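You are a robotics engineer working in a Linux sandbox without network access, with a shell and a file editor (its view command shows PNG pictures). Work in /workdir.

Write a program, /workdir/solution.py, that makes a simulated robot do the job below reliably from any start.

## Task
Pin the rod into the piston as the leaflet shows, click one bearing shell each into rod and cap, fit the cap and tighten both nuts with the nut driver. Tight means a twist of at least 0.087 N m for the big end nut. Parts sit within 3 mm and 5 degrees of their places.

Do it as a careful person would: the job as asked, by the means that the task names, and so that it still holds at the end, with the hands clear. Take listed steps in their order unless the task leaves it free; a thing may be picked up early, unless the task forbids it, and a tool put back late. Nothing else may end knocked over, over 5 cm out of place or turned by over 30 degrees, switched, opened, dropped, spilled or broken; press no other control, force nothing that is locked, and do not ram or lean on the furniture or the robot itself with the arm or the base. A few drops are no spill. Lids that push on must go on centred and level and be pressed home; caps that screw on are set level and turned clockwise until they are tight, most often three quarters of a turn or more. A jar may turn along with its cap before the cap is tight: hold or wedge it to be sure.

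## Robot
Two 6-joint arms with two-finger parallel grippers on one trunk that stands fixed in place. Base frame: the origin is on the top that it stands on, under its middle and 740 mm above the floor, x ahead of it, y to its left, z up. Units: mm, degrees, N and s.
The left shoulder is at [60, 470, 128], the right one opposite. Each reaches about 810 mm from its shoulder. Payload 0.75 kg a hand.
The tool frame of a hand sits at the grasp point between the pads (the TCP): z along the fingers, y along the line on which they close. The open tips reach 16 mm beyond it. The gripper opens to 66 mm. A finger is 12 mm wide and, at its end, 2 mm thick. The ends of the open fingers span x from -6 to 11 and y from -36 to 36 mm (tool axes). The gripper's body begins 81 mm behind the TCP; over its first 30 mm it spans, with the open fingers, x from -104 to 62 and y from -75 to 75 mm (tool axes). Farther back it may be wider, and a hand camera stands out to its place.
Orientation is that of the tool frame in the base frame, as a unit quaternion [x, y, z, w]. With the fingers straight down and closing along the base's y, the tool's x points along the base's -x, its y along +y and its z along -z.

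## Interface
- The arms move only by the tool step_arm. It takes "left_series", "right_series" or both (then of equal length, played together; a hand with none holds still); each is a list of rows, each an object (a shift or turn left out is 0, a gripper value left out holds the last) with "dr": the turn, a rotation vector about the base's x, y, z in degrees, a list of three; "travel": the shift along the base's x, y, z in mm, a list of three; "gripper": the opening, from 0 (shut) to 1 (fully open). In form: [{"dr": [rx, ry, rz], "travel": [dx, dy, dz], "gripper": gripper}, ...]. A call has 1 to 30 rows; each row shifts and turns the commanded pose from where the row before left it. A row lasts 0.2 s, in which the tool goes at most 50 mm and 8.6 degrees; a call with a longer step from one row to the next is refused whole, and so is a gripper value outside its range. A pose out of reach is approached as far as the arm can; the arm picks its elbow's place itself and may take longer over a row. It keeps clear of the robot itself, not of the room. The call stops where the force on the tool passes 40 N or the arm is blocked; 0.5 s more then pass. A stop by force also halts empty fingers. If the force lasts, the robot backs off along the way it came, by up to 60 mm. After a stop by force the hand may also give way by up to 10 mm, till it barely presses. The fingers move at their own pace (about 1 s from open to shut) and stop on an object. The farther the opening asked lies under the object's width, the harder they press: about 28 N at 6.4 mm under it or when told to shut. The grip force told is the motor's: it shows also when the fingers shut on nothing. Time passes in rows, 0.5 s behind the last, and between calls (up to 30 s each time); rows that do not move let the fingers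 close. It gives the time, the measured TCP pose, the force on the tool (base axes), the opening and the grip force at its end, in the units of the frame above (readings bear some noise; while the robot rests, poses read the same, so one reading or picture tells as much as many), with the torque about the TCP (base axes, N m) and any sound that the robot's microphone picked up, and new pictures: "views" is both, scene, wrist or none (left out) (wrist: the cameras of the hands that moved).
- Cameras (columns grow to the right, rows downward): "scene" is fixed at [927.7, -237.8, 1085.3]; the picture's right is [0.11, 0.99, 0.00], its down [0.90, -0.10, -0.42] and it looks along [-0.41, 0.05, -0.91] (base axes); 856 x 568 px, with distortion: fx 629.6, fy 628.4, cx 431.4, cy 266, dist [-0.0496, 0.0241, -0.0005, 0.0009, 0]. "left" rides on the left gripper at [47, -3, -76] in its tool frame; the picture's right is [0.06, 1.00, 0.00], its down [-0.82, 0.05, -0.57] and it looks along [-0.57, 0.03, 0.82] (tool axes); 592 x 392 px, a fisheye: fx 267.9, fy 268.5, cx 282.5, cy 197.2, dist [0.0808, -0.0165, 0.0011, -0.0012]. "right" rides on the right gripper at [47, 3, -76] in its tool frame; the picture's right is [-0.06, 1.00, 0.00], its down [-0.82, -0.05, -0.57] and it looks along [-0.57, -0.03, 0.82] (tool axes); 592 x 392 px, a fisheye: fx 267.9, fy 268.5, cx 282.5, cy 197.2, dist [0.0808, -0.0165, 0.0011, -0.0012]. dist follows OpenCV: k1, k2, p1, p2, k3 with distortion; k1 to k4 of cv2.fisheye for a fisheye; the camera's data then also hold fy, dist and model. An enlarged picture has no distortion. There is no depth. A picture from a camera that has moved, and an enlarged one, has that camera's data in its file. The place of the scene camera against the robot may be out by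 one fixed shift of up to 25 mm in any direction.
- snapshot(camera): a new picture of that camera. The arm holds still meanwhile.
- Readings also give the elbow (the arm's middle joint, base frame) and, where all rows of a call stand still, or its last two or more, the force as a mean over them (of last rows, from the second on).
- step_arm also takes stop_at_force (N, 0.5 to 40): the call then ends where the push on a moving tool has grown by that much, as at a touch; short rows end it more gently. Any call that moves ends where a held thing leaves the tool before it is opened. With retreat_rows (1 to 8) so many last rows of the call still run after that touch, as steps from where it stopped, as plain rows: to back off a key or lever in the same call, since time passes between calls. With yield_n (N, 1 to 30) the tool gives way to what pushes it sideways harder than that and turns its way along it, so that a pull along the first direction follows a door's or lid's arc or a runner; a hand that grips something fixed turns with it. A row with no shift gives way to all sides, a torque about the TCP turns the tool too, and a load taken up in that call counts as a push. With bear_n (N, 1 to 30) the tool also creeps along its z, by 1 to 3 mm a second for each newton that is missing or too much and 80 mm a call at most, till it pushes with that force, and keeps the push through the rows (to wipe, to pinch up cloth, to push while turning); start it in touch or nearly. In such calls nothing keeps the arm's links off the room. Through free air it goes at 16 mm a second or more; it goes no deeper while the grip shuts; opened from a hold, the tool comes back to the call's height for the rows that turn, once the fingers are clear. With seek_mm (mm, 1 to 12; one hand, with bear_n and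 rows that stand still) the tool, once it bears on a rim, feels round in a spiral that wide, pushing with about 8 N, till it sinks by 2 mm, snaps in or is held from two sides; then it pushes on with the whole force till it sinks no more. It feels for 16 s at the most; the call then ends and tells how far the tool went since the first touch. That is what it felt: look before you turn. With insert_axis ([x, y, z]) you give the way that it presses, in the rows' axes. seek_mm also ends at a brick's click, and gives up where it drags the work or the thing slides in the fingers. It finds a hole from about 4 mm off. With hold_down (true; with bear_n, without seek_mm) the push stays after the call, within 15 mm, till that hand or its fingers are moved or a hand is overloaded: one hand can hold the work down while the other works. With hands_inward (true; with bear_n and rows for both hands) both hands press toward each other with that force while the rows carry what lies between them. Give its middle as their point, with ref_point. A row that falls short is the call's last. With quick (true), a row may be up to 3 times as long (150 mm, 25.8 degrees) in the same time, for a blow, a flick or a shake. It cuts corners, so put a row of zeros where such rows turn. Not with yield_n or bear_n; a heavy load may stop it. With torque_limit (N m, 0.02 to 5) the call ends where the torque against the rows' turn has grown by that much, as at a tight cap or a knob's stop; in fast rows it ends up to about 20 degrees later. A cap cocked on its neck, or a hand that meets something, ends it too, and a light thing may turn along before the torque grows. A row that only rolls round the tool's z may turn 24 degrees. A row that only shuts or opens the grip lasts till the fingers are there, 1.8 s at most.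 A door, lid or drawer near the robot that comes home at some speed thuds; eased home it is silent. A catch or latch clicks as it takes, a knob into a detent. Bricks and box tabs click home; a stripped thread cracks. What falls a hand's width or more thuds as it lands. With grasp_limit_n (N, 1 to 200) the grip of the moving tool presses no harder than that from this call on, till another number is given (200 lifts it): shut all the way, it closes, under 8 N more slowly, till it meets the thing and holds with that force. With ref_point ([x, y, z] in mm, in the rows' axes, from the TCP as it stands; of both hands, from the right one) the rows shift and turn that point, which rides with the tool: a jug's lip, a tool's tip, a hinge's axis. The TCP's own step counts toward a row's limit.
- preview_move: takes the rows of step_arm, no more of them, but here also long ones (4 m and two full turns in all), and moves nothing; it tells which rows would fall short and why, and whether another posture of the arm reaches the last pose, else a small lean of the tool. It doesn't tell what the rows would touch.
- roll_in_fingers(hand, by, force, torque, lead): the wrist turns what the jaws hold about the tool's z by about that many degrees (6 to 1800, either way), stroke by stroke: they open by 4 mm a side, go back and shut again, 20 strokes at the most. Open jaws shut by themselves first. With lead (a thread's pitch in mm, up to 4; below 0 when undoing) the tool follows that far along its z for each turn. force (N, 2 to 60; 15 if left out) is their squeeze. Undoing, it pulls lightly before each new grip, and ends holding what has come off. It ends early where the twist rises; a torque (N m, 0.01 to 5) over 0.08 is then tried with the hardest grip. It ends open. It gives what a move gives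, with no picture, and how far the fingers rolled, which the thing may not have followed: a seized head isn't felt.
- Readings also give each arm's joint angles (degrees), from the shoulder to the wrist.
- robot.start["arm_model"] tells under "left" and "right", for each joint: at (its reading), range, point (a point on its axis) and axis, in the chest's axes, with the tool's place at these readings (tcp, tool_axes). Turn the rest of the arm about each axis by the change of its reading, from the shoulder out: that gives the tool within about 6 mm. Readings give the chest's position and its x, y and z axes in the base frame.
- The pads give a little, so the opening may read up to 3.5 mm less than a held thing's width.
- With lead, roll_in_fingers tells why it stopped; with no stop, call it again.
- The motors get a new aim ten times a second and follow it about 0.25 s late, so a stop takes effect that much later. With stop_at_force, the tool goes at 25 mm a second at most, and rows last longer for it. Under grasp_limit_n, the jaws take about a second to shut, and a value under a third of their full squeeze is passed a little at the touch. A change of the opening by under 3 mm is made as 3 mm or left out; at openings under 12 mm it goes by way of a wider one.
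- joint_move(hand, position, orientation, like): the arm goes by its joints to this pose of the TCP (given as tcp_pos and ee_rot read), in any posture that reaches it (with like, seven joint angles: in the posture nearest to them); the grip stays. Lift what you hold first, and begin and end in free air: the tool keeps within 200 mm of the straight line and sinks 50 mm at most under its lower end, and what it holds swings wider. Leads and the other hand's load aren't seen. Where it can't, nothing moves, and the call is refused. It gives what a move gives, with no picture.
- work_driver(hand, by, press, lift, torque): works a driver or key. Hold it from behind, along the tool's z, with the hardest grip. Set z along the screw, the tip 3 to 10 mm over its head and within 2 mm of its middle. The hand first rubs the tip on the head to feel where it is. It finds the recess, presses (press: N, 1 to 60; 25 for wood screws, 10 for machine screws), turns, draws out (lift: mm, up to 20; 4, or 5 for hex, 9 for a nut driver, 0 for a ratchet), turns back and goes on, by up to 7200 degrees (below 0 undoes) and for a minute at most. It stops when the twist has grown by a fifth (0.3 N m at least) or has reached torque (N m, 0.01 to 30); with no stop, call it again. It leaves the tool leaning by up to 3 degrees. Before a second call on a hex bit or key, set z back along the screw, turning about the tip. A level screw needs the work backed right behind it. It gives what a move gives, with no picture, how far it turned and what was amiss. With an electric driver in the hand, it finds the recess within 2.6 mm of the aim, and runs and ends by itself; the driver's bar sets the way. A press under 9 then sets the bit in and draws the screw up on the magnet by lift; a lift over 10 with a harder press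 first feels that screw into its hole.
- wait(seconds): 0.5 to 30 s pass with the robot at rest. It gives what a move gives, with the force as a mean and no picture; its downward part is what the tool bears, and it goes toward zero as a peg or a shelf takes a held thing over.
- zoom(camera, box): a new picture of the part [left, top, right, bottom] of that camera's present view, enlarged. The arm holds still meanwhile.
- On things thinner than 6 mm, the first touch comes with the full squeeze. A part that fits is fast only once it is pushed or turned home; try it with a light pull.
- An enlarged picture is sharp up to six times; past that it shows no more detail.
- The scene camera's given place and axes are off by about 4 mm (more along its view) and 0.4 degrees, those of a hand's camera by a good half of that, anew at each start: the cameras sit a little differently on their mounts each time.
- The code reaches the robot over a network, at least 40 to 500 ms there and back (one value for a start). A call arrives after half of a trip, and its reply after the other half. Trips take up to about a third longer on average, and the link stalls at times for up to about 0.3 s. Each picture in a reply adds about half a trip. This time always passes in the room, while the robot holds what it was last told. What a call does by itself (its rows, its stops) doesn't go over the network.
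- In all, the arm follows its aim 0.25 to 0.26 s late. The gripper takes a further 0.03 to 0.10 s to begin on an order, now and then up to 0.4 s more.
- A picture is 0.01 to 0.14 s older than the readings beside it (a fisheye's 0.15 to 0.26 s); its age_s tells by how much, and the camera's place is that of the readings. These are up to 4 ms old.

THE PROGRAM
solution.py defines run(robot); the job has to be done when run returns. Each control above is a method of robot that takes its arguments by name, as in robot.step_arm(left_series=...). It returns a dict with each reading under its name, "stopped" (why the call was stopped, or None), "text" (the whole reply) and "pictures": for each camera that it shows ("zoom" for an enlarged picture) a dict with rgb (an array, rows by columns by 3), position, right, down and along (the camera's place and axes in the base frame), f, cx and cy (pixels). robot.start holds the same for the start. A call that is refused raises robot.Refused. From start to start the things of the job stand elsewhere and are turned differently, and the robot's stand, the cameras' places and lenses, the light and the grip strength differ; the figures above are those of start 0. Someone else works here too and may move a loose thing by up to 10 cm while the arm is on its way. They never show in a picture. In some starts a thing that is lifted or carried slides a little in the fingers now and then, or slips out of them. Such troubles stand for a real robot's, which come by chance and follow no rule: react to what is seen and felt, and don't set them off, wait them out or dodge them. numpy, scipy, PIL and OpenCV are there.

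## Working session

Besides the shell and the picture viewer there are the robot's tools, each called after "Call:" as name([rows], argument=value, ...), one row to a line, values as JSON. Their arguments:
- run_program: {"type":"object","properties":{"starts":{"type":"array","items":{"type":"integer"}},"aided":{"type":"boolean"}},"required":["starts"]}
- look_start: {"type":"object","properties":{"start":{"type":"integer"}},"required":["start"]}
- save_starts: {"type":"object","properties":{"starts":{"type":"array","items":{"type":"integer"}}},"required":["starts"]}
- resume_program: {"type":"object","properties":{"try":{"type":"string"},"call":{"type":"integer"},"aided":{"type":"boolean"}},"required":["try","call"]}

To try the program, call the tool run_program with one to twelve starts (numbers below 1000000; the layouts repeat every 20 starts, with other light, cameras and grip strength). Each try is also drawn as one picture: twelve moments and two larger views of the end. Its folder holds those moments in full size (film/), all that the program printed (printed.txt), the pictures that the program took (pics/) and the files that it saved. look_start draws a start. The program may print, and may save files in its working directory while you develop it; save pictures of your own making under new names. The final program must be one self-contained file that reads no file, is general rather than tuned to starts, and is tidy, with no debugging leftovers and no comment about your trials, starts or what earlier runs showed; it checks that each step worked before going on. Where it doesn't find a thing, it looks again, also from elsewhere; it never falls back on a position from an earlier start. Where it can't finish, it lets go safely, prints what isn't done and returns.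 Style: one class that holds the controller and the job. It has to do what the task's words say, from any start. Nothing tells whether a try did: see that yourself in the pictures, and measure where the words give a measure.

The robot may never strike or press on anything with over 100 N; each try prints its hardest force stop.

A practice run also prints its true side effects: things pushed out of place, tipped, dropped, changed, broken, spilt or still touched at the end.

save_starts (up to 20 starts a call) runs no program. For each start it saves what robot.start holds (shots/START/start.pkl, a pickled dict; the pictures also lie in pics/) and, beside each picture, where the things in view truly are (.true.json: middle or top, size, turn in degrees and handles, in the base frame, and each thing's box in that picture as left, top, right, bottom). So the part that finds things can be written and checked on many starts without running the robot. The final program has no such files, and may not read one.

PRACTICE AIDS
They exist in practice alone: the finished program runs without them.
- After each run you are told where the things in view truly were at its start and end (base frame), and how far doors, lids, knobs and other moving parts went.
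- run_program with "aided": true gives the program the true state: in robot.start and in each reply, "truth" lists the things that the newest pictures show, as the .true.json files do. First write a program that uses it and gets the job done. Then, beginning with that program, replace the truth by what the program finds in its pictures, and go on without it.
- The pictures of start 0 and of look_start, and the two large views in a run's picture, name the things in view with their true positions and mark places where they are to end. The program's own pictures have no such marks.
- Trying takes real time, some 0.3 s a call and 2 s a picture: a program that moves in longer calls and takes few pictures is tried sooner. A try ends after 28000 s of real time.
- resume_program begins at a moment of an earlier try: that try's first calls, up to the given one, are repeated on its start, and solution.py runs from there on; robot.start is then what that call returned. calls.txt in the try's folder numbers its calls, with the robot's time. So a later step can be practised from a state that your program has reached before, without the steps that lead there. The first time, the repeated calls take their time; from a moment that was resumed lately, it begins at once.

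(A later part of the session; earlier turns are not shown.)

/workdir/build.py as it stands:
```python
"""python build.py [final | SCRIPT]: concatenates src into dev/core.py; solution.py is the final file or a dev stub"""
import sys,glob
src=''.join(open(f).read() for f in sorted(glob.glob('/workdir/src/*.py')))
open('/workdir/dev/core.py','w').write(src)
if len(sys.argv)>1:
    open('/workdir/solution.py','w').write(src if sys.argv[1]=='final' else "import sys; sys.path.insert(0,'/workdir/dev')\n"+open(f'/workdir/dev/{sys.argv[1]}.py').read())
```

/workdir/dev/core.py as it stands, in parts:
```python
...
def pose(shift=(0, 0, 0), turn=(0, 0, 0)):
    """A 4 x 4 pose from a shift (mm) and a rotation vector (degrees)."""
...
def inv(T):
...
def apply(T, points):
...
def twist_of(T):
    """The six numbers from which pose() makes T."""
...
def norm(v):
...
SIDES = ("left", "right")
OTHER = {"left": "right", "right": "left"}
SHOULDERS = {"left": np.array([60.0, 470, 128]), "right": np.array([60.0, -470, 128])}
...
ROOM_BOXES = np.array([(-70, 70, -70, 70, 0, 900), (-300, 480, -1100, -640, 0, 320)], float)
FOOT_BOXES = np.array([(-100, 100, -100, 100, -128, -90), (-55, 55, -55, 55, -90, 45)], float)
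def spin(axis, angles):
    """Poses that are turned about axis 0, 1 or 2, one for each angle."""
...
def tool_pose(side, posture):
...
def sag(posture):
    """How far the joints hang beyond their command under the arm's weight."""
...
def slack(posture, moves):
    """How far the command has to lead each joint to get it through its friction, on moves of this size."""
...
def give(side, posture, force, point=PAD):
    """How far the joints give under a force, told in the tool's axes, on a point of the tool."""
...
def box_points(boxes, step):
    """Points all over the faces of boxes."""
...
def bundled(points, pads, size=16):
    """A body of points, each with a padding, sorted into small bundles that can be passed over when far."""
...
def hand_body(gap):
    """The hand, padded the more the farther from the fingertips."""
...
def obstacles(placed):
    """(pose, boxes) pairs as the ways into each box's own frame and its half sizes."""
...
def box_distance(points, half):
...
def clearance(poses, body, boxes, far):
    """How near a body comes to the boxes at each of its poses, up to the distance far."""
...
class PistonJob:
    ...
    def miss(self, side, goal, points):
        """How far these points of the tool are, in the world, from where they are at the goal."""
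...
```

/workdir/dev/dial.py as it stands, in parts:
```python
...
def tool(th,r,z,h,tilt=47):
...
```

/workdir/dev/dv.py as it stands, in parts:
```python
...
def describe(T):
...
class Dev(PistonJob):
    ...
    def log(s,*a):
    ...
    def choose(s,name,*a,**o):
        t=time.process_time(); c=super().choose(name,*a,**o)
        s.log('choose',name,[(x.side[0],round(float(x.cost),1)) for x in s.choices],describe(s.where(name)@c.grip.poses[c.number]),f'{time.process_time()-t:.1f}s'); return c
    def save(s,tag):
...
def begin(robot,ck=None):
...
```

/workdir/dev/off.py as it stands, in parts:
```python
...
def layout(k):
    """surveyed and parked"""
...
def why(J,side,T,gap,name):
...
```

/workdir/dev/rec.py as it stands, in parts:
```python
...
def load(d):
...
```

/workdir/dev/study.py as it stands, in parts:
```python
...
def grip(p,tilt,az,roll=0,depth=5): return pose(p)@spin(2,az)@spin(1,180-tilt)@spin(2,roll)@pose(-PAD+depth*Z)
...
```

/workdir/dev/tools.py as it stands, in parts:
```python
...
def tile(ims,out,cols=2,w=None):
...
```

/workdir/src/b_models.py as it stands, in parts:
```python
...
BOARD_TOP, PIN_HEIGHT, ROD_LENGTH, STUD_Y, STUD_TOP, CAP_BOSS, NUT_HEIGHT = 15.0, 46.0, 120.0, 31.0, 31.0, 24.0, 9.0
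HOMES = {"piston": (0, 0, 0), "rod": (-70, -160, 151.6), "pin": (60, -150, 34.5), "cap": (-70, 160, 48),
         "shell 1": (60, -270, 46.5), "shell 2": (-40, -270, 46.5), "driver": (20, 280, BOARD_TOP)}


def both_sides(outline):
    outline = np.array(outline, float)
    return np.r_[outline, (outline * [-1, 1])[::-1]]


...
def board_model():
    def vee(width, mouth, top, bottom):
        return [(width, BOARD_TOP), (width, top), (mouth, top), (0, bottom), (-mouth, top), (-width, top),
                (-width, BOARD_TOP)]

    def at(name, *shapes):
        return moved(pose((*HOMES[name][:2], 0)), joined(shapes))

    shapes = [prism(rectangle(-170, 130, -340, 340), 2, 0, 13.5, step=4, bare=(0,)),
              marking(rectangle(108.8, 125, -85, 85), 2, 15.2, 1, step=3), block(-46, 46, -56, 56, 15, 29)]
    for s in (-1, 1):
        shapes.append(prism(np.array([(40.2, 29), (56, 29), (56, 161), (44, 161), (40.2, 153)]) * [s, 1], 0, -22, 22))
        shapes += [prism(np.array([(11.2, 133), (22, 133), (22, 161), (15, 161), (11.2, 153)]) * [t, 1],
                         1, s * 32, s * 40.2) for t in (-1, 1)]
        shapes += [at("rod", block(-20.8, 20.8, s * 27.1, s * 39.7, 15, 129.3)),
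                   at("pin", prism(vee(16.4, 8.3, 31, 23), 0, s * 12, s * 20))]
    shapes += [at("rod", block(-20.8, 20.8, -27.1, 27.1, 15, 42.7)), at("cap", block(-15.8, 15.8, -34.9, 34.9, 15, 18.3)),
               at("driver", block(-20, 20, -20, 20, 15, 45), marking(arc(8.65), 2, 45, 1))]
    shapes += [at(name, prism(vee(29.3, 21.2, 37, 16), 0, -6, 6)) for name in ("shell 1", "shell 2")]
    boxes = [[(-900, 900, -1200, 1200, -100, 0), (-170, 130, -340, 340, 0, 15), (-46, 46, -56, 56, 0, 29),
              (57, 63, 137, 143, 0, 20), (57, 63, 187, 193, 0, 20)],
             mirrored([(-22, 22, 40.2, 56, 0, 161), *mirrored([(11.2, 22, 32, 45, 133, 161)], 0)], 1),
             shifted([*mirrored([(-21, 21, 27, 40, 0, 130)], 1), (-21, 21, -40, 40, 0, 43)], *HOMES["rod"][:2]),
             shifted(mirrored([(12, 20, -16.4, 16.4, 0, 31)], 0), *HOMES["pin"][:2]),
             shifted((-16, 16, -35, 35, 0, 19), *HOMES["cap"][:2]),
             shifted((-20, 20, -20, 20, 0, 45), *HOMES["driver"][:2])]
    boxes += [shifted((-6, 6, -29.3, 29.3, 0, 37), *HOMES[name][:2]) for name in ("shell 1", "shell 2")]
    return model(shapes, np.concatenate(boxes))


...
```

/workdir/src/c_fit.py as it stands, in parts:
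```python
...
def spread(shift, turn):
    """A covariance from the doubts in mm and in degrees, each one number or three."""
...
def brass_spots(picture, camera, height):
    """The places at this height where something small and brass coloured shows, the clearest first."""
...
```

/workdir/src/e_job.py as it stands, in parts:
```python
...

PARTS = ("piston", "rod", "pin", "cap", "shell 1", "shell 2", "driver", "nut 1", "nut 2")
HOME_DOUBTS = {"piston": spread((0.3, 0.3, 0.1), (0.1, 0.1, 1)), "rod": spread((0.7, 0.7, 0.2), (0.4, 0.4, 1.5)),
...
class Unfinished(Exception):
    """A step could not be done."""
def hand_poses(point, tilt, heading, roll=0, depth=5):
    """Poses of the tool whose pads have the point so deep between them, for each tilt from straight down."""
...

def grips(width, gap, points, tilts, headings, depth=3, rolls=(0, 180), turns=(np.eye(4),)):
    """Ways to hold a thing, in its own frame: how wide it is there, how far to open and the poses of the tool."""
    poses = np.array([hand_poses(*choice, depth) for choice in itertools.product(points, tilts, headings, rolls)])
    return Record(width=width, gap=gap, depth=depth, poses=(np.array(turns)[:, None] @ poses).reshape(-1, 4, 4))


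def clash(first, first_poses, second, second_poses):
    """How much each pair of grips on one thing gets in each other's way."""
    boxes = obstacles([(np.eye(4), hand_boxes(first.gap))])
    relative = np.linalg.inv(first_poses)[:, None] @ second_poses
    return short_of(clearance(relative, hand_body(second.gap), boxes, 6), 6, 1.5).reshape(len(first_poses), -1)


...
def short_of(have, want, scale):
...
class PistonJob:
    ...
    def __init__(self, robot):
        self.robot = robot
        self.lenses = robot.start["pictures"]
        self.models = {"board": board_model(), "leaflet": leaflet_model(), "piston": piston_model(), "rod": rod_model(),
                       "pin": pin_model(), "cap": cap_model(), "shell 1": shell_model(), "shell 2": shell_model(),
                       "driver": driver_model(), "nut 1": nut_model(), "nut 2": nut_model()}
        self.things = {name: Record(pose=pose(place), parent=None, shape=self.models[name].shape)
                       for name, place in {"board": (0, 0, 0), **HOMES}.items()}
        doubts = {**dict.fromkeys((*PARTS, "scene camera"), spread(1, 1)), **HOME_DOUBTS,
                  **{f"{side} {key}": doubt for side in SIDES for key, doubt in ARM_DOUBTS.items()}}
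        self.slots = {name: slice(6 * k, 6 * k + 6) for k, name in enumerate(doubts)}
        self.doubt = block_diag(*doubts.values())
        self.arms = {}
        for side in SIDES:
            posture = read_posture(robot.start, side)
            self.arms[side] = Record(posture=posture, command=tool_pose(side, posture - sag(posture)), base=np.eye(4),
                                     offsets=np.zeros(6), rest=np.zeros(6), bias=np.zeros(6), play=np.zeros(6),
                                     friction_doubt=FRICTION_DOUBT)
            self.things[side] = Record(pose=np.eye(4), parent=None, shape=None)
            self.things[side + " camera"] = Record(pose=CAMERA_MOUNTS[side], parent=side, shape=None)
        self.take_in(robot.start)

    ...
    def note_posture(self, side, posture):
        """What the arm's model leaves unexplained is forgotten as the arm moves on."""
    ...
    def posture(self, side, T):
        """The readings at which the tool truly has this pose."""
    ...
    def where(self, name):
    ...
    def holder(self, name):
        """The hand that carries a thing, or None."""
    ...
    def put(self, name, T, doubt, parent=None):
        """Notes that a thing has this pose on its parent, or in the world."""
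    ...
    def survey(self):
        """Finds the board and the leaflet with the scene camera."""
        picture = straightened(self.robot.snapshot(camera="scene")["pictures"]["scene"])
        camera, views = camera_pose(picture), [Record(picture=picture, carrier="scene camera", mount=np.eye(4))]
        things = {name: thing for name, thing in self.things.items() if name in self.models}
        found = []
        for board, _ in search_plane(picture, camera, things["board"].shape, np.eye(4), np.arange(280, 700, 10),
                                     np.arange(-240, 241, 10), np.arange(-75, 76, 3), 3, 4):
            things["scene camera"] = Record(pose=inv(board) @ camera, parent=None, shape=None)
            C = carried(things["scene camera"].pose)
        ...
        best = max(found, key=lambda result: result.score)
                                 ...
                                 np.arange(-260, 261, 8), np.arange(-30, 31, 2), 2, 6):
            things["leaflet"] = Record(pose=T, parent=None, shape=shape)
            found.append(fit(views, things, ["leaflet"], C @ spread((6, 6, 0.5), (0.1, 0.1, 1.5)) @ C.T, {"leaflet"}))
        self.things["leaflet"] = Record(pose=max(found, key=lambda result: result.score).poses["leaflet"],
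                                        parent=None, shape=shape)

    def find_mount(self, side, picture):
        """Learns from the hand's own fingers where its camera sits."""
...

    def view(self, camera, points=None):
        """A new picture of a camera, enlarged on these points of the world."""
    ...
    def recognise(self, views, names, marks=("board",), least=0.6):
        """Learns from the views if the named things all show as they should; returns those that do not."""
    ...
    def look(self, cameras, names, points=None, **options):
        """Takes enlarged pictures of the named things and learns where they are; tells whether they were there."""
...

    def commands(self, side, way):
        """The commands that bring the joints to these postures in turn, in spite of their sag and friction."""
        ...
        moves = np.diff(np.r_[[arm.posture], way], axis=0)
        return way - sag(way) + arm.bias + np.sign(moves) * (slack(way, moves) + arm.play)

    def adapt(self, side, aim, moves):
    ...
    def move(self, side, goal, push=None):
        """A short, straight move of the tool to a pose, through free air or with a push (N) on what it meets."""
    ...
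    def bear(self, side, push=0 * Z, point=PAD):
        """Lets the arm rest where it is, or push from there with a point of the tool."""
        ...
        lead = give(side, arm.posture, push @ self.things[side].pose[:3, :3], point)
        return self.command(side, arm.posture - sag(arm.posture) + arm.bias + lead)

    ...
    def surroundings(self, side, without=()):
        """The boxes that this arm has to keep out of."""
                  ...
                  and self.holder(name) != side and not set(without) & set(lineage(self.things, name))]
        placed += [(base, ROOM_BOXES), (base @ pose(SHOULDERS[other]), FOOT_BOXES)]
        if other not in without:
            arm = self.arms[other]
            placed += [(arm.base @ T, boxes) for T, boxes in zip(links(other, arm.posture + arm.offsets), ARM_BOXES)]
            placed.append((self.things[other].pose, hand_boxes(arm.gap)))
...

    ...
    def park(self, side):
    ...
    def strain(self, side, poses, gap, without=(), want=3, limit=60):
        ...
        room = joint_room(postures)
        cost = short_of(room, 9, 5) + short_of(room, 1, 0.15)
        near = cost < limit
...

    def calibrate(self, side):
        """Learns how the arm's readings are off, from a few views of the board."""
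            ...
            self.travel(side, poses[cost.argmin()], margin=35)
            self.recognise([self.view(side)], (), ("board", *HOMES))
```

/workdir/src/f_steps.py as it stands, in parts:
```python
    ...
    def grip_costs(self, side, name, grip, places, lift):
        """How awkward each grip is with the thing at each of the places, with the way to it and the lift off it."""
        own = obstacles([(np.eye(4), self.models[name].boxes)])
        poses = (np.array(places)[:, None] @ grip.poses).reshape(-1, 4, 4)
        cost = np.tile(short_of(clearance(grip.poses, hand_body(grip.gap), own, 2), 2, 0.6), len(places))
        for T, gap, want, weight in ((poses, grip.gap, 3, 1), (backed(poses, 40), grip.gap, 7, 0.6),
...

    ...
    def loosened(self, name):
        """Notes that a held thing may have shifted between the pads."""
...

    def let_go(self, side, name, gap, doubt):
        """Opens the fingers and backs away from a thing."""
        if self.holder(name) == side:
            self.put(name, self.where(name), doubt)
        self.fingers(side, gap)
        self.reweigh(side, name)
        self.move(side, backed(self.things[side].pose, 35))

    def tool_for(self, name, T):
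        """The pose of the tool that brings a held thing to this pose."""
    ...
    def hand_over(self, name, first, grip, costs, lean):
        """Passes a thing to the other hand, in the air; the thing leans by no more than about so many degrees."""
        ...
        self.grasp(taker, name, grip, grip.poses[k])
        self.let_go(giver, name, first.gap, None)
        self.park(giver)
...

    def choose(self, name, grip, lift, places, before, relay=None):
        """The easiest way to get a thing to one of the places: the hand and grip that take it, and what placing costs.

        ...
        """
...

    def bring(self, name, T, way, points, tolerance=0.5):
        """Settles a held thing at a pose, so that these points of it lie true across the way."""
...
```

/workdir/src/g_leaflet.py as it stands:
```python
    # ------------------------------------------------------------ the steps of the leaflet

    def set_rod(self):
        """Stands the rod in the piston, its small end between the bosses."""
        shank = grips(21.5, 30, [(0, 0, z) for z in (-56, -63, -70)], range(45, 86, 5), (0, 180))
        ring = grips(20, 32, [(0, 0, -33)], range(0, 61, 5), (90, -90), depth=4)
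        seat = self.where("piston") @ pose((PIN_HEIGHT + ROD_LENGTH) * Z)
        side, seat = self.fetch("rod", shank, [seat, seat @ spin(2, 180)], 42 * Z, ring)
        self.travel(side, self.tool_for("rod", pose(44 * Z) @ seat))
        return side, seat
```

```bash
cd /workdir && python - <<'E'
import re
def sub(f,a,b,n=1):
    s=open(f).read(); assert s.count(a)>=1,(f,a); open(f,'w').write(s.replace(a,b) if n==0 else s.replace(a,b,n))
m='src/b_models.py'
sub(m,'''def both_sides(''','''LOADS = {"piston": (3.4, 33), "rod": (4.0, -52), "pin": (0.8, 0), "cap": (1.6, -14), "driver": (0.6, 55)}  # N, and at which z
GROUND_BOXES = np.array([(-900, 900, -1200, 1200, -100, 0), (-170, 130, -340, 340, 0, BOARD_TOP)])


def both_sides(''')
sub(m,'''"driver": (20, 280, BOARD_TOP)}


LOADS''','''"driver": (20, 280, BOARD_TOP)}
LOADS''')
sub(m,'''    boxes = [[(-900, 900, -1200, 1200, -100, 0), (-170, 130, -340, 340, 0, 15), (-46, 46, -56, 56, 0, 29),
              (57, 63, 137, 143, 0, 20), (57, 63, 187, 193, 0, 20)],''','''    boxes = [[(-46, 46, -56, 56, 0, 29), (57, 63, 137, 143, 0, 20), (57, 63, 187, 193, 0, 20)],''')
e='src/e_job.py'
sub(e,'''        placed += [(base, ROOM_BOXES), (base @ pose(SHOULDERS[other]), FOOT_BOXES)]
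''','''        placed += [(base, ROOM_BOXES), (base @ pose(SHOULDERS[other]), FOOT_BOXES)]
        if "ground" not in without:
            placed.append((np.eye(4), GROUND_BOXES))
''')
sub(e,'''        return way - sag(way) + arm.bias + np.sign(moves) * (slack(way, moves) + arm.play)
''','''        rest = np.array([self.holding(side, posture) for posture in way])
        return rest + np.sign(moves) * (slack(way, moves) + arm.play)
''')
sub(e,'''    def commands(self, side, way):''','''    def holding(self, side, posture):
        """The command that just holds the arm and its load in a posture."""
        command = posture - sag(posture) + self.arms[side].bias
        for name, (weight, height) in LOADS.items():
            if self.holder(name) == side:
                middle = apply(inv(self.things[side].pose) @ self.where(name), height * Z)
                command += give(side, posture, weight * tool_pose(side, posture)[2, :3], middle)
        return command

    def commands(self, side, way):''')
sub(e,'''arm.posture - sag(arm.posture) + arm.bias + lead)''','''self.holding(side, arm.posture) + lead)''')
sub(e,'''def grips(width, gap, points, tilts, headings, depth=3, rolls=(0, 180), turns=(np.eye(4),)):
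    """Ways to hold a thing, in its own frame: how wide it is there, how far to open and the poses of the tool."""
    poses = np.array([hand_poses(*choice, depth) for choice in itertools.product(points, tilts, headings, rolls)])
    return Record(width=width, gap=gap, depth=depth, poses=(np.array(turns)[:, None] @ poses).reshape(-1, 4, 4))
''','''def grips(width, gap, points, tilts, headings, depth=3, turns=(np.eye(4),), mirror=False, avoid=None):
    """Ways to hold a thing, in its own frame: how wide it is there, how far to open and the poses of the tool.

    Those that come near the boxes to avoid cost more.
    """
    poses = np.array([hand_poses(*choice, depth) for choice in itertools.product(points, tilts, headings, (0, 180))])
    if mirror:
        poses = np.r_[poses, np.diag([1, -1, 1, 1]) @ poses @ np.diag([1, -1, 1, 1])]
    poses = (np.array(turns)[:, None] @ poses).reshape(-1, 4, 4)
    room = np.full(len(poses), 2) if avoid is None else clearance(poses, hand_body(gap), obstacles([(np.eye(4), avoid)]), 2)
    return Record(width=width, gap=gap, depth=depth, poses=poses, costs=short_of(room, 2, 0.6))
''')
sub(e,'''    def find_mount(self, side, picture):''','''    def spot_nuts(self, view):
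        """Notes roughly where the nuts lie that are not known yet."""
        spots = [(score, place - [0, 0, 5]) for ground in (BOARD_TOP, 0)
                 for score, place in brass_spots(view.picture, self.where(view.carrier), ground + 5)
                 if score > 0.3 and (box_distance(place[:2] @ np.eye(2, 3) + 20 * X, np.array([150, 340, 1])) < 1) == (ground > 0)]
        for _, place in sorted(spots, key=lambda spot: -spot[0]):
            missing = [name for name in NUTS if name not in self.things]
            if missing and all(norm((self.where(name)[:3, 3] - place)[:2]) > 30 for name in NUTS if name not in missing):
                self.put(missing[0], pose(place), spread((3, 3, 0.1), (0.1, 0.1, 15)))

    def find_mount(self, side, picture):''')
sub(e,'''PARTS = ("piston", "rod", "pin", "cap", "shell 1", "shell 2", "driver", "nut 1", "nut 2")''','''NUTS = ("nut 1", "nut 2")
PARTS = ("piston", "rod", "pin", "cap", "shell 1", "shell 2", "driver", *NUTS)''')
sub(e,'''                                        parent=None, shape=shape)

''','''                                        parent=None, shape=shape)
        self.spot_nuts(views[0])

''')
sub(e,'''            self.recognise([self.view(side)], (), ("board", *HOMES))''','''            view = self.view(side)
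            self.recognise([view], (), ("board", *HOMES))
            self.spot_nuts(view)''')
f='src/f_steps.py'
sub(f,'''        own = obstacles([(np.eye(4), self.models[name].boxes)])
''','')
sub(f,'''np.tile(short_of(clearance(grip.poses, hand_body(grip.gap), own, 2), 2, 0.6), len(places))''','np.tile(grip.costs, len(places))')
sub(f,'''            self.put(name, self.where(name), doubt)
''','''            self.put(name, self.where(name), doubt)
        self.bear(side)
''')
s=open(f).read()
i=s.index('    def choose(self'); j=s.index('    def bring(self')
s=s[:i]+'''    def stand_and_retake(self, name, first, grip, costs, upright):
        """Stands a held thing on the board and takes it again, by a grip that costs little."""
        side, dice, held = self.holder(name), np.random.default_rng(0), inv(self.things[name].pose)
        spots = spin(2, dice.uniform(0, 360, 3000)) @ upright
        spots[:, :3, 3] += dice.uniform((-128, -298, BOARD_TOP), (88, 298, BOARD_TOP), (3000, 3))
        body = bundled(box_points(self.models[name].boxes, 9), 0.0)
        cost = short_of(clearance(spots, body, self.surroundings(side, (OTHER[side], "ground")), 25), 25, 3)
        spots, cost = spots[cost < 12], cost[cost < 12]
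        cost += self.grip_costs(side, name, Record(**dict(vars(first), poses=held[None], costs=[0.0])), spots, 25 * Z)[:, 0]
        good, few = np.argsort(cost)[:200], np.argsort(costs)[:6]
        some = Record(**dict(vars(grip), poses=grip.poses[few], costs=costs[few]))
        cost = cost[good, None] + self.grip_costs(side, name, some, spots[good], 25 * Z)
        if cost.min() > 60:
            raise Unfinished(f"there is no place to stand the {name}")
        i, k = np.unravel_index(cost.argmin(), cost.shape)
        spot = spots[good[i]]
        self.travel(side, self.tool_for(name, pose(25 * Z) @ spot))
        self.look([side], [name])
        for height in (7, -1):
            self.advance(name, pose(height * Z) @ spot, -Z)
        self.let_go(side, name, first.gap + 4, spread((1, 1, 0.3), (0.3, 0.3, 2)), self.standing(name, upright))
        self.grasp(side, name, grip, grip.poses[few[k]])
        self.lift(name, 25 * Z)
        return few[k]

    def standing(self, name, upright):
        """The pose of a thing that has come to stand on the board about where it is."""
        T = self.where(name) @ inv(upright)
        return pose((*T[:2, 3], BOARD_TOP), np.degrees(np.arctan2(T[1, 0], T[0, 0])) * Z) @ upright

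    def lift(self, name, shift):
        """Lifts a thing that the fingers have just taken, and sees how they hold it."""
        side = self.holder(name)
        start = self.things[side].pose
        for share in (0.4, 1):
            self.move(side, pose(share * np.array(shift)) @ start, None if share == 1 else 0 * Z)
        self.loosened(name)
        self.look([side], [name])

    def choose(self, name, grip, lift, places, before, relay, upright):
        """The easiest way to get a thing to one of the places: the hand and grip that take it, and what placing costs.

        It is lifted by lift and comes to its place from the shift before. With a relay grip it can be passed to
        the other hand; if it can stand upright, the same hand can take it anew.
        """
        here, choices = [self.where(name)], []
        placing = {side: self.grip_costs(side, name, grip, places, before) for side in SIDES}
        for side in SIDES:
            taking = self.grip_costs(side, name, grip, here, lift)[0]
            cost = taking + placing[side].min(0)
            choices.append(Record(cost=cost.min(), way="direct", side=side, grip=grip, number=cost.argmin()))
            if upright is not None:
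                choices.append(Record(cost=taking.min() + placing[side].min() + 8, way="stand", side=side, grip=grip,
                                      number=taking.argmin()))
            if relay is not None:
                taking, giving = self.grip_costs(side, name, relay, here, lift)[0], placing[OTHER[side]].min(0)
                i, j = np.argsort(taking)[:24], np.argsort(giving)[:24]
                cost = (taking[i, None] + giving[j] + clash(relay, relay.poses[i], grip, grip.poses[j])).min(1)
                choices.append(Record(cost=cost.min() + 5, way="pass", side=side, grip=relay, number=i[cost.argmin()]))
        self.choices = choices
        return min(choices, key=lambda choice: choice.cost), placing

    def fetch(self, name, grip, lift, places, before, relay=None, lean=10, upright=None):
        """Gets a thing into a hand that can bring it to one of the places; returns the hand and the place's number."""
        choice, placing = self.choose(name, grip, lift, places, before, relay, upright)
        if choice.cost > 60:
            raise Unfinished(f"no hand can bring the {name} to its place")
        side, k = choice.side, choice.number
        self.park(OTHER[side])
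        self.grasp(side, name, choice.grip, choice.grip.poses[k])
        self.lift(name, lift)
        if choice.way == "stand":
            k = self.stand_and_retake(name, grip, grip, placing[side].min(0), upright)
        elif choice.way == "pass":
            side = OTHER[side]
            k = self.hand_over(name, relay, grip, placing[side].min(0), lean)
            self.look([side], [name])
        return side, placing[side][:, k].argmin()

'''+s[j:]
s=s.replace('''    def let_go(self, side, name, gap, doubt):
        """Opens the fingers and backs away from a thing."""
        if self.holder(name) == side:
            self.put(name, self.where(name), doubt)''','''    def let_go(self, side, name, gap, doubt=None, place=None):
        """Opens the fingers and backs away from a thing, which stays where it is or settles at a place."""
        if self.holder(name) == side:
            self.put(name, self.where(name) if place is None else place, doubt)''').replace('first.gap, None)','first.gap)')
open(f,'w').write(s)
open('src/g_leaflet.py','w').write('''
    # ------------------------------------------------------------ the steps of the leaflet

    def turn_piston(self):
        """Turns the piston round in its fixture, so that the open end of its bore faces the robot."""
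        wall = grips(4.2, 10, [(-17.5, -29.1, 61.5)], (45, 47, 50, 53), [-29], turns=spin(2, [0, 180]), mirror=True)
        seat = spin(2, 180)
        side, _ = self.fetch("piston", wall, 20 * Z, [seat], 20 * Z, upright=pose(-BOARD_TOP * Z))
        self.travel(side, self.tool_for("piston", pose(28 * Z) @ seat))
        for _ in range(4):
            self.look([side, "scene"], ["piston"])
            self.bring("piston", pose(16.5 * Z) @ seat, -Z, [(0, 20, 15), (0, -20, 15)], 0.5)
            if all(self.advance("piston", pose(height * Z) @ seat, -Z) < 2.5 for height in (11, 5, -1)):
                break
            self.advance("piston", pose(22 * Z) @ seat, Z)
            self.loosened("piston")
        self.let_go(side, "piston", wall.gap, spread((0.6, 0.6, 0.2), (0.2, 0.2, 2)), seat)
        self.look([side, "scene"], ["piston"])

    def set_rod(self):
        """Stands the rod in the piston, its small end between the bosses."""
        boxes = self.models["rod"].boxes
        shank = grips(21.5, 30, [(0, 0, z) for z in (-56, -63, -70)], range(45, 86, 5), (0, 180), avoid=boxes)
        ring = grips(20, 32, [(0, 0, -33)], range(0, 61, 5), (90, -90), depth=4, avoid=boxes)
        seats = pose((PIN_HEIGHT + ROD_LENGTH) * Z) @ spin(2, [0, 180])
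        side, k = self.fetch("rod", shank, 42 * Z, self.where("piston") @ seats, 42 * Z, ring)
        self.travel(side, self.tool_for("rod", pose(44 * Z) @ self.where("piston") @ seats[k]))
        return side, k
''')
d='dev/dv.py'
sub(d,'''c=super().choose(name,*a,**o)''','''c,pl=super().choose(name,*a,**o)''')
sub(d,'''[(x.side[0],round''','''[(x.side[0]+x.way[0],round''')
sub(d,'''{time.process_time()-t:.1f}s'); return c''','''{time.process_time()-t:.1f}s'); return c,pl
    def advance(s,name,T,way,*a,**o):
        r=super().advance(name,T,way,*a,**o); s.log('advance',name,'to',T[:3,3],'short %.1f'%r,'off',twist_of(inv(T)@s.where(name))); return r
    def travel(s,side,goal,*a,**o):
        t=time.process_time(); n=s.robot.n; super().travel(side,goal,*a,**o); s.log('travel',side,describe(s.things[side].pose),f'{time.process_time()-t:.1f}s')''')
E
cat > dev/x3.py <<'E'
from dv import *
def run(robot):
    J=begin(robot); J.survey()
    for side in SIDES: J.find_mount(side,robot.start['pictures'][side])
    for side in SIDES: J.park(side)
    for side in SIDES: J.calibrate(side); J.park(side)
    J.log('nuts',[J.where(n)[:3,3] for n in NUTS if n in J.things]); J.save('cal')
    J.turn_piston(); J.log('piston',twist_of(spin(2,180)@J.where('piston'))); J.save('turned')
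E
python build.py x3; cd dev; cat > s1.py <<'E'
from off import *
class Done(Exception): pass
for k in range(20):
    J=layout(k); J.spot_nuts(Record(picture=J.lenses['scene'],carrier='scene camera')); J.log=lambda *a:print(k,*a,end=' ')
    def grasp(side,name,grip,T,force=200):
        J.note_posture(side,J.posture(side,J.where(name)@T)); J.arms[side].gap=grip.width; print('| grasp',why(J,side,J.where(name)@T,10,name),end=' '); J.put(name,inv(T),spread(1,1),side)
    def travel(side,goal,**o):
        J.note_posture(side,goal if goal.ndim==1 else J.posture(side,goal)); print('| at',twist_of(J.where('piston')).round()[[0,1,5]],end=' ')
    J.grasp=grasp; J.travel=travel; J.lift=J.look=J.advance=J.bear=J.fingers=J.move=J.park=lambda *a,**o:0
    def bring(*a): raise Done
    J.bring=bring; t=time.time()
    try: J.turn_piston()
    except Done: print('%.1f'%(time.time()-t))
    except Unfinished as e: print(e)
E
python s1.py | sed 's/ x \[[^]]*\] at \[[^]]*\]//'
```

```text
0 choose piston [('ld', 23105.0), ('ls', 8.0), ('rd', 35823.9), ('rs', 71.3)] tilt 53 head -29 0.0s | grasp room 8(j4) hand 3.0 arm 48 | at [-121.  298.  -65.] | grasp room 14(j4) hand 9.7 arm 34 | at [ -0.   0. 180.] 0.8
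1 choose piston [('ld', 23105.0), ('ls', 17.3), ('rd', 35782.2), ('rs', 8.0)] tilt 53 head 29 0.0s | grasp room 15(j1) hand 3.0 arm 54 | at [-127. -273.  109.] | grasp room 34(j1) hand 4.1 arm 37 | at [ -0.  -0. 180.] 0.6
2 choose piston [('ld', 23105.0), ('ls', 8.0), ('rd', 35782.4), ('rs', 8.0)] tilt 53 head 29 0.0s | grasp room 15(j1) hand 3.0 arm 17 | at [-127. -273.  109.] | grasp room 34(j1) hand 4.1 arm 44 | at [ -0.  -0. 180.] 0.6
3 choose piston [('ld', 23105.0), ('ls', 8.7), ('rd', 35782.2), ('rs', 8.0)] tilt 53 head 29 0.0s | grasp room 15(j1) hand 3.0 arm 44 | at [-127. -273.  109.] | grasp room 34(j1) hand 4.1 arm 44 | at [ -0.  -0. 180.] 0.8
4 choose piston [('ld', 23105.0), ('ls', 8.0), ('rd', 35782.2), ('rs', 8.0)] tilt 53 head 29 0.0s | grasp room 15(j1) hand 3.0 arm 48 | at [-127. -273.  109.] | grasp room 34(j1) hand 4.1 arm 33 | at [ -0.  -0. 180.] 0.6
5 choose piston [('ld', 35530.0), ('ls', 9.1), ('rd', 22967.3), ('rs', 8.5)] tilt 50 head 29 0.0s | grasp room 12(j4) hand 2.7 arm 45 | at [-127. -273.  109.] | grasp room 42(j5) hand 1.8 arm 18 | at [ -0.  -0. 180.] 0.6
6 choose piston [('ld', 23105.0), ('ls', 8.0), ('rd', 35831.5), ('rs', 99.0)] tilt 53 head -29 0.0s | grasp room 8(j4) hand 3.0 arm 60 | at [-107.  256.  -86.] | grasp room 24(j4) hand 5.5 arm 53 | at [ -0.  -0. 180.] 0.8
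7 choose piston [('ld', 23105.0), ('ls', 19.3), ('rd', 35782.2), ('rs', 8.0)] tilt 53 head 29 0.0s | grasp room 15(j1) hand 3.0 arm 35 | at [-127. -273.  109.] | grasp room 34(j1) hand 4.1 arm 22 | at [ -0.  -0. 180.] 0.5
8 choose piston [('ld', 23105.0), ('ls', 8.0), ('rd', 35782.2), ('rs', 8.0)] tilt 53 head 29 0.0s | grasp room 15(j1) hand 3.0 arm 59 | at [-127. -273.  109.] | grasp room 34(j1) hand 4.1 arm 44 | at [ -0.  -0. 180.] 0.6
9 choose piston [('ld', 36155.5), ('ls', 8.0), ('rd', 30994.9), ('rs', 8.4)] tilt 53 head -29 0.0s | grasp room 15(j4) hand 3.0 arm 60 | at [-107.  256.  -86.] | grasp room 17(j4) hand 5.5 arm 53 | at [  0.   0. 180.] 0.8
10 choose piston [('ld', 43952.1), ('ls', 12.4), ('rd', 23007.0), ('rs', 9.5)] tilt 50 head 29 0.0s | grasp room 6(j4) hand 2.7 arm 24 | at [-127. -273.  109.] | grasp room 47(j5) hand 1.8 arm 8 | at [ -0.  -0. 180.] 0.5
11 choose piston [('ld', 33312.7), ('ls', 8.0), ('rd', 22970.2), ('rs', 9.0)] tilt 53 head -29 0.0s | grasp room 13(j1) hand 3.0 arm 60 | at [-86. 277.  91.] | grasp room 34(j4) hand 20.5 arm 53 | at [  0.  -0. 180.] 0.6
12 choose piston [('ld', 23105.0), ('ls', 8.0), ('rd', 35782.9), ('rs', 8.1)] tilt 53 head -29 0.0s | grasp room 8(j4) hand 3.0 arm 52 | at [-107.  256.  -86.] | grasp room 24(j4) hand 5.5 arm 53 | at [ -0.  -0. 180.] 0.6
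13 choose piston [('ld', 23105.0), ('ls', 8.0), ('rd', 35782.2), ('rs', 8.0)] tilt 53 head 29 0.0s | grasp room 15(j1) hand 3.0 arm 43 | at [-127. -273.  109.] | grasp room 34(j1) hand 4.1 arm 37 | at [ -0.  -0. 180.] 0.6
14 choose piston [('ld', 23105.0), ('ls', 8.0), ('rd', 35782.2), ('rs', 8.0)] tilt 53 head 29 0.0s | grasp room 15(j1) hand 3.0 arm 26 | at [-127. -273.  109.] | grasp room 35(j1) hand 1.8 arm 23 | at [  -0.    0. -180.] 0.6
15 choose piston [('ld', 35529.8), ('ls', 8.0), ('rd', 22967.7), ('rs', 8.0)] tilt 53 head -29 0.0s | grasp room 15(j4) hand 3.0 arm 46 | at [-107.  256.  -86.] | grasp room 18(j4) hand 5.5 arm 52 | at [  0.  -0. 180.] 0.8
16 choose piston [('ld', 22959.7), ('ls', 8.0), ('rd', 22960.2), ('rs', 8.0)] tilt 53 head -151 0.0s | grasp room 24(j1) hand 3.0 arm 60 | at [-81. 283.  93.] | grasp room 16(j4) hand 10.4 arm 31 | at [ -0.   0. 180.] 0.6
17 choose piston [('ld', 23105.0), ('ls', 8.0), ('rd', 35782.2), ('rs', 8.0)] tilt 53 head 29 0.0s | grasp room 15(j1) hand 3.0 arm 22 | at [-127. -273.  109.] | grasp room 35(j1) hand 1.8 arm 19 | at [  -0.    0. -180.] 0.6
18 choose piston [('ld', 23105.0), ('ls', 8.0), ('rd', 35782.2), ('rs', 8.0)] tilt 53 head 29 0.0s | grasp room 15(j1) hand 3.0 arm 21 | at [-127. -273.  109.] | grasp room 35(j1) hand 1.8 arm 19 | at [  -0.    0. -180.] 0.6
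19 choose piston [('ld', 23105.0), ('ls', 8.0), ('rd', 35808.4), ('rs', 52.0)] tilt 53 head -29 0.0s | grasp room 8(j4) hand 3.0 arm 60 | at [-107.  256.  -86.] | grasp room 24(j4) hand 5.5 arm 53 | at [ -0.  -0. 180.] 0.6
```

```bash
cd /workdir && python - <<'E'
s=open('src/e_job.py').read()
a="cost = short_of(room, 9, 5) + short_of(room, 1, 0.15)"
assert a in s
s=s.replace(a,"cost = short_of(room, 30, 30) + short_of(room, 9, 5) + short_of(room, 1, 0.15) + short_of(poses[:, 2, 0], 0, 1)")
open('src/e_job.py','w').write(s)
E
python build.py x3
```

```text
(no output)
```

Call:
run_program(starts=[0,1])

```text
start 0: the program crashed; ended at 61 s after 33 calls; force stops 0; side effects: pr piston is still touched; picture: runs/038_start0/film.png
truly, at the start (base frame, mm): forged piston rod middle [485.0, -130.0, 100.0], turned 90.0 degrees; wrist pin middle [615.0, -120.0, 35.0], turned 90.0 degrees; big end cap middle [485.0, 190.0, 34.0], turned 90.0 degrees; bearing shell middle [615.0, -240.0, 35.0], turned 90.0 degrees; bearing shell middle [515.0, -240.0, 35.0], turned 90.0 degrees; big end nut middle [395.0, 108.0, 20.0], turned 117.0 degrees; big end nut middle [457.0, 264.0, 20.0], turned -54.0 degrees; mailer leaflet middle [233.0, -860.0, 173.0], turned 90.0 degrees; piston leaflet middle [243.0, -34.0, 133.0], turned 90.0 degrees; stubby nut driver middle [575.0, 310.0, 64.0], turned 90.0 degrees; piston parts board middle [535.0, 30.0, 81.0], turned 90.0 degrees; slipper piston middle [555.0, 30.0, 41.0], turned 90.0 degrees; cylinder head leaflet middle [27.0, -860.0, 173.0], turned 90.0 degrees
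truly, at the end (base frame, mm): forged piston rod middle [485.0, -130.0, 100.0], turned 90.0 degrees; wrist pin middle [615.0, -120.0, 35.0], turned 90.0 degrees; big end cap middle [485.0, 190.0, 34.0], turned 90.0 degrees; bearing shell middle [615.0, -240.0, 35.0], turned 90.0 degrees; bearing shell middle [515.0, -240.0, 35.0], turned 90.0 degrees; big end nut middle [395.0, 108.0, 20.0], turned 117.0 degrees; big end nut middle [457.0, 264.0, 20.0], turned -54.0 degrees; slipper piston middle [554.0, 30.0, 61.0], turned 95.0 degrees; piston parts board middle [535.0, 30.0, 81.0], turned 90.0 degrees; piston leaflet middle [243.0, -34.0, 133.0], turned 90.0 degrees; stubby nut driver middle [575.0, 310.0, 64.0], turned 90.0 degrees
checkpoint cal call 21 t 42
Traceback (most recent call last):
  File "solution.py", line 9, in run
    J.turn_piston(); J.log('piston',twist_of(spin(2,180)@J.where('piston'))); J.save('turned')
    ~~~~~~~~~~~~~^^
  File "/workdir/dev/core.py", line 1518, in turn_piston
    side, _ = self.fetch("piston", wall, 20 * Z, [seat], 20 * Z, upright=pose(-BOARD_TOP * Z))
              ~~~~~~~~~~^^^^^^^^^^^^^^^^^^^^^^^^^^^^^^^^^^^^^^^^^^^^^^^^^^^^^^^^^^^^^^^^^^^^^^
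  File "/workdir/dev/core.py", line 1495, in fetch
    k = self.stand_and_retake(name, grip, grip, placing[side].min(0), upright)
  File "/workdir/dev/core.py", line 1439, in stand_and_retake
    self.travel(side, self.tool_for(name, pose(25 * Z) @ spot))
    ~~~~~~~~~~~^^^^^^^^^^^^^^^^^^^^^^^^^^^^^^^^^^^^^^^^^^^^^^^^
  File "/workdir/dev/dv.py", line 55, in travel
    t=time.process_time(); n=s.robot.n; super().travel(side,goal,*a,**o); s.log('travel',side,describe(s.things[side].pose),f'{time.process_time()-t:.1f}s')
                                        ~~~~~~~~~~~~~~^^^^^^^^^^^^^^^^^^
  File "/workdir/dev/core.py", line 1309, in travel
    raise Unfinished(f"there is no free way for the {side} arm")
core.Unfinished: there is no free way for the left arm

start 1: the program crashed; ended at 58 s after 40 calls; force stops 0; side effects: pr piston is still touched; picture: runs/038_start1/film.png
truly, at the start (base frame, mm): forged piston rod middle [485.0, -130.0, 100.0], turned 90.0 degrees; wrist pin middle [615.0, -120.0, 35.0], turned 90.0 degrees; big end cap middle [485.0, 190.0, 34.0], turned 90.0 degrees; bearing shell middle [615.0, -240.0, 35.0], turned 90.0 degrees; bearing shell middle [515.0, -240.0, 35.0], turned 90.0 degrees; big end nut middle [421.0, 72.0, 20.0], turned -57.0 degrees; big end nut middle [457.0, 124.0, 20.0], turned -70.0 degrees; piston leaflet middle [256.0, 148.0, 133.0], turned 87.0 degrees; mailer leaflet middle [234.0, -860.0, 173.0], turned 90.0 degrees; piston parts board middle [535.0, 30.0, 81.0], turned 90.0 degrees; slipper piston middle [555.0, 30.0, 41.0], turned 90.0 degrees; stubby nut driver middle [575.0, 310.0, 64.0], turned 90.0 degrees; cylinder head leaflet middle [28.0, -860.0, 173.0], turned 90.0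 degrees
truly, at the end (base frame, mm): forged piston rod middle [485.0, -129.0, 100.0], turned 90.0 degrees; wrist pin middle [615.0, -119.0, 35.0], turned 90.0 degrees; big end cap middle [485.0, 191.0, 34.0], turned 90.0 degrees; bearing shell middle [615.0, -239.0, 35.0], turned 90.0 degrees; bearing shell middle [515.0, -239.0, 35.0], turned 90.0 degrees; big end nut middle [421.0, 73.0, 20.0], turned -57.0 degrees; big end nut middle [457.0, 125.0, 20.0], turned -70.0 degrees; slipper piston middle [556.0, 30.0, 55.0], turned 75.0 degrees; piston parts board middle [535.0, 31.0, 81.0], turned 90.0 degrees; stubby nut driver middle [575.0, 311.0, 64.0], turned 90.0 degrees; piston leaflet middle [256.0, 148.0, 133.0], turned 87.0 degrees
checkpoint cal call 21 t 35
Traceback (most recent call last):
  File "solution.py", line 9, in run
    J.turn_piston(); J.log('piston',twist_of(spin(2,180)@J.where('piston'))); J.save('turned')
    ~~~~~~~~~~~~~^^
  File "/workdir/dev/core.py", line 1518, in turn_piston
    side, _ = self.fetch("piston", wall, 20 * Z, [seat], 20 * Z, upright=pose(-BOARD_TOP * Z))
              ~~~~~~~~~~^^^^^^^^^^^^^^^^^^^^^^^^^^^^^^^^^^^^^^^^^^^^^^^^^^^^^^^^^^^^^^^^^^^^^^
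  File "/workdir/dev/core.py", line 1495, in fetch
    k = self.stand_and_retake(name, grip, grip, placing[side].min(0), upright)
  File "/workdir/dev/core.py", line 1439, in stand_and_retake
    self.travel(side, self.tool_for(name, pose(25 * Z) @ spot))
    ~~~~~~~~~~~^^^^^^^^^^^^^^^^^^^^^^^^^^^^^^^^^^^^^^^^^^^^^^^^
  File "/workdir/dev/dv.py", line 55, in travel
    t=time.process_time(); n=s.robot.n; super().travel(side,goal,*a,**o); s.log('travel',side,describe(s.things[side].pose),f'{time.process_time()-t:.1f}s')
                                        ~~~~~~~~~~~~~~^^^^^^^^^^^^^^^^^^
  File "/workdir/dev/core.py", line 1309, in travel
    raise Unfinished(f"there is no free way for the {side} arm")
core.Unfinished: there is no free way for the right arm
```

```bash
cd /workdir && for r in runs/038_start0 runs/038_start1; do sed -n '/checkpoint cal/,$p' $r/log.txt | cut -c1-170; done
```

```text
[21 t42] checkpoint cal
[21 t42] choose piston [('ld', 25289.9), ('ls', 10.0), ('rd', 30400.0), ('rs', 67.6)] tilt 50 head -29 x [ 0.56 -0.31  0.77] at [-28. -23.  67.] 0.0s
[23 t50] travel left tilt 50 head -29 x [ 0.56 -0.31  0.77] at [-54.  -8.  92.] 0.1s
[24 t50] look left ok piston:0.82/428 board:0.89/134 0.1s
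[24 t50]       left [ 1.12 -2.03  2.02  0.62 -0.02  0.2 ]
[26 t52] look left ok piston:0.81/367 board:0.91/121 0.1s
[26 t52]       left [-0.08 -0.    0.64 -0.04 -0.   -0.03]
[29 t57] settle left 0.84 in 3
[30 t58] fingers left 0 -> 4.0 force 27.7
[33 t60] look left ok piston:0.83/323 board:0.78/135 0.1s
[33 t60]       piston [-1.06 -1.62 -0.36 -1.48 -0.23  4.36]
[21 t35] checkpoint cal
[21 t35] choose piston [('ld', 24074.4), ('ls', 23.4), ('rd', 29739.5), ('rs', 9.1)] tilt 53 head 29 x [0.53 0.29 0.8 ] at [-28.  23.  67.] 0.0s
[23 t44] travel right tilt 53 head 28 x [0.53 0.3  0.79] at [-56.   5.  86.] 0.3s
[24 t44] look right ok piston:0.82/481 board:0.87/143 0.1s
[26 t45] look right ok piston:0.82/397 board:0.77/120 0.1s
[35 t54] settle right 3.25 in 9
[36 t55] fingers right 0 -> 3.0 force 27.5
[39 t57] look right FAIL piston:0.40/161 board:0.71/125 0.6s
[39 t57]       piston [ 1.19  3.33 -1.08  2.2  -0.26  2.1 ]
[40 t57] rediscover piston False  1.0s
[40 t57] look right FAIL piston:0.40/160 board:0.71/125 0.6s
[40 t57]       piston [ 1.2   3.33 -1.08  2.21 -0.28  2.09]
```

```bash
cd /workdir && rm -f pics/m.png; python mont.py pics/m.png 1 1184 runs/038_start1/look_0026_right.jpg runs/038_start1/look_0039_right.jpg; cd dev; cat > s1.py <<'E'
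from off import *
import sys
r=sys.argv[1]; a,b=int(sys.argv[2]),int(sys.argv[3])
with open(f'/workdir/runs/{r}/moves.pkl','rb') as h:
    while True:
        try: m=pickle.load(h)
        except EOFError: break
        if a<=m['n']<=b:
            s=m['side']; print(m['n'],'miss(tool)',twist_of(inv(tool_pose(s,m['aim']))@tool_pose(s,m['q'])),'dq',m['q']-m['aim'],'moves',m['moves'])
E
cp s1.py mv.py; python mv.py 038_start1 24 38
```

```text
25 miss(tool) [-0.29 -0.09  0.06  0.01 -0.06 -0.25] dq [ 0.01  0.01 -0.01  0.11  0.02 -0.35] moves [-0.7   4.54 -6.34  2.16  0.17 -2.86]
27 miss(tool) [ 5.67 -2.81 -4.39  0.05  0.56  0.05] dq [ 0.31 -0.49 -0.16 -0.33  0.32  0.3 ] moves [-0.6   3.35 -4.54  1.85  0.39 -2.19]
28 miss(tool) [ 1.96 -0.22  0.05  0.27  0.31 -0.09] dq [-0.09 -0.01 -0.13  0.02 -0.37 -0.2 ] moves [-0.21 -0.15  1.03 -0.01 -0.62  0.11]
29 miss(tool) [ 2.77 -0.82 -2.11  0.27  0.21 -0.29] dq [ 0.01 -0.36  0.12  0.26 -0.17 -0.59] moves [-0.03  0.66 -0.78  0.45  0.67 -0.32]
30 miss(tool) [ 1.59 -0.03 -0.55 -0.01  0.22  0.11] dq [ 0.01 -0.07 -0.07 -0.24 -0.    0.29] moves [ 0.11 -0.29  0.78 -0.7  -0.13  1.09]
31 miss(tool) [ 2.9  -1.6  -1.45  0.01  0.29 -0.07] dq [ 0.15 -0.06 -0.36 -0.07  0.23 -0.06] moves [-0.13  0.72 -0.84  0.71  0.3  -0.81]
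32 miss(tool) [ 1.9  -0.3   0.46  0.23  0.01 -0.03] dq [-0.11  0.17 -0.57  0.94 -0.   -1.06] moves [-0.04 -0.6   1.26 -0.36 -0.53  0.55]
33 miss(tool) [ 2.91 -0.35 -1.73 -0.09  0.37 -0.15] dq [ 0.08 -0.23 -0.03 -0.52  0.11  0.28] moves [-0.01  0.49 -0.34 -0.47  0.3   0.54]
34 miss(tool) [ 1.64  0.3   0.29  0.02  0.2  -0.22] dq [-0.07  0.09 -0.29  0.01 -0.03 -0.33] moves [ 0.03 -0.43  0.93  0.08 -0.41  0.22]
35 miss(tool) [ 2.95 -1.13 -1.29  0.22  0.27 -0.1 ] dq [ 0.03 -0.13 -0.23  0.25 -0.07 -0.43] moves [-0.05  0.57 -0.62  0.45  0.33 -0.18]
37 miss(tool) [-5.66  0.22  2.36 -0.38 -0.74 -0.09] dq [ 0.09  0.45 -0.09  0.3   0.54 -0.18] moves [ 0.   -0.6  -0.44  1.27  0.74 -1.46]
38 miss(tool) [-4.55  1.08  2.38 -0.3  -0.53  0.23] dq [-0.03  0.34  0.06  0.06  0.25  0.3 ] moves [-0.09 -1.3  -0.68  1.56  0.63 -1.98]
```

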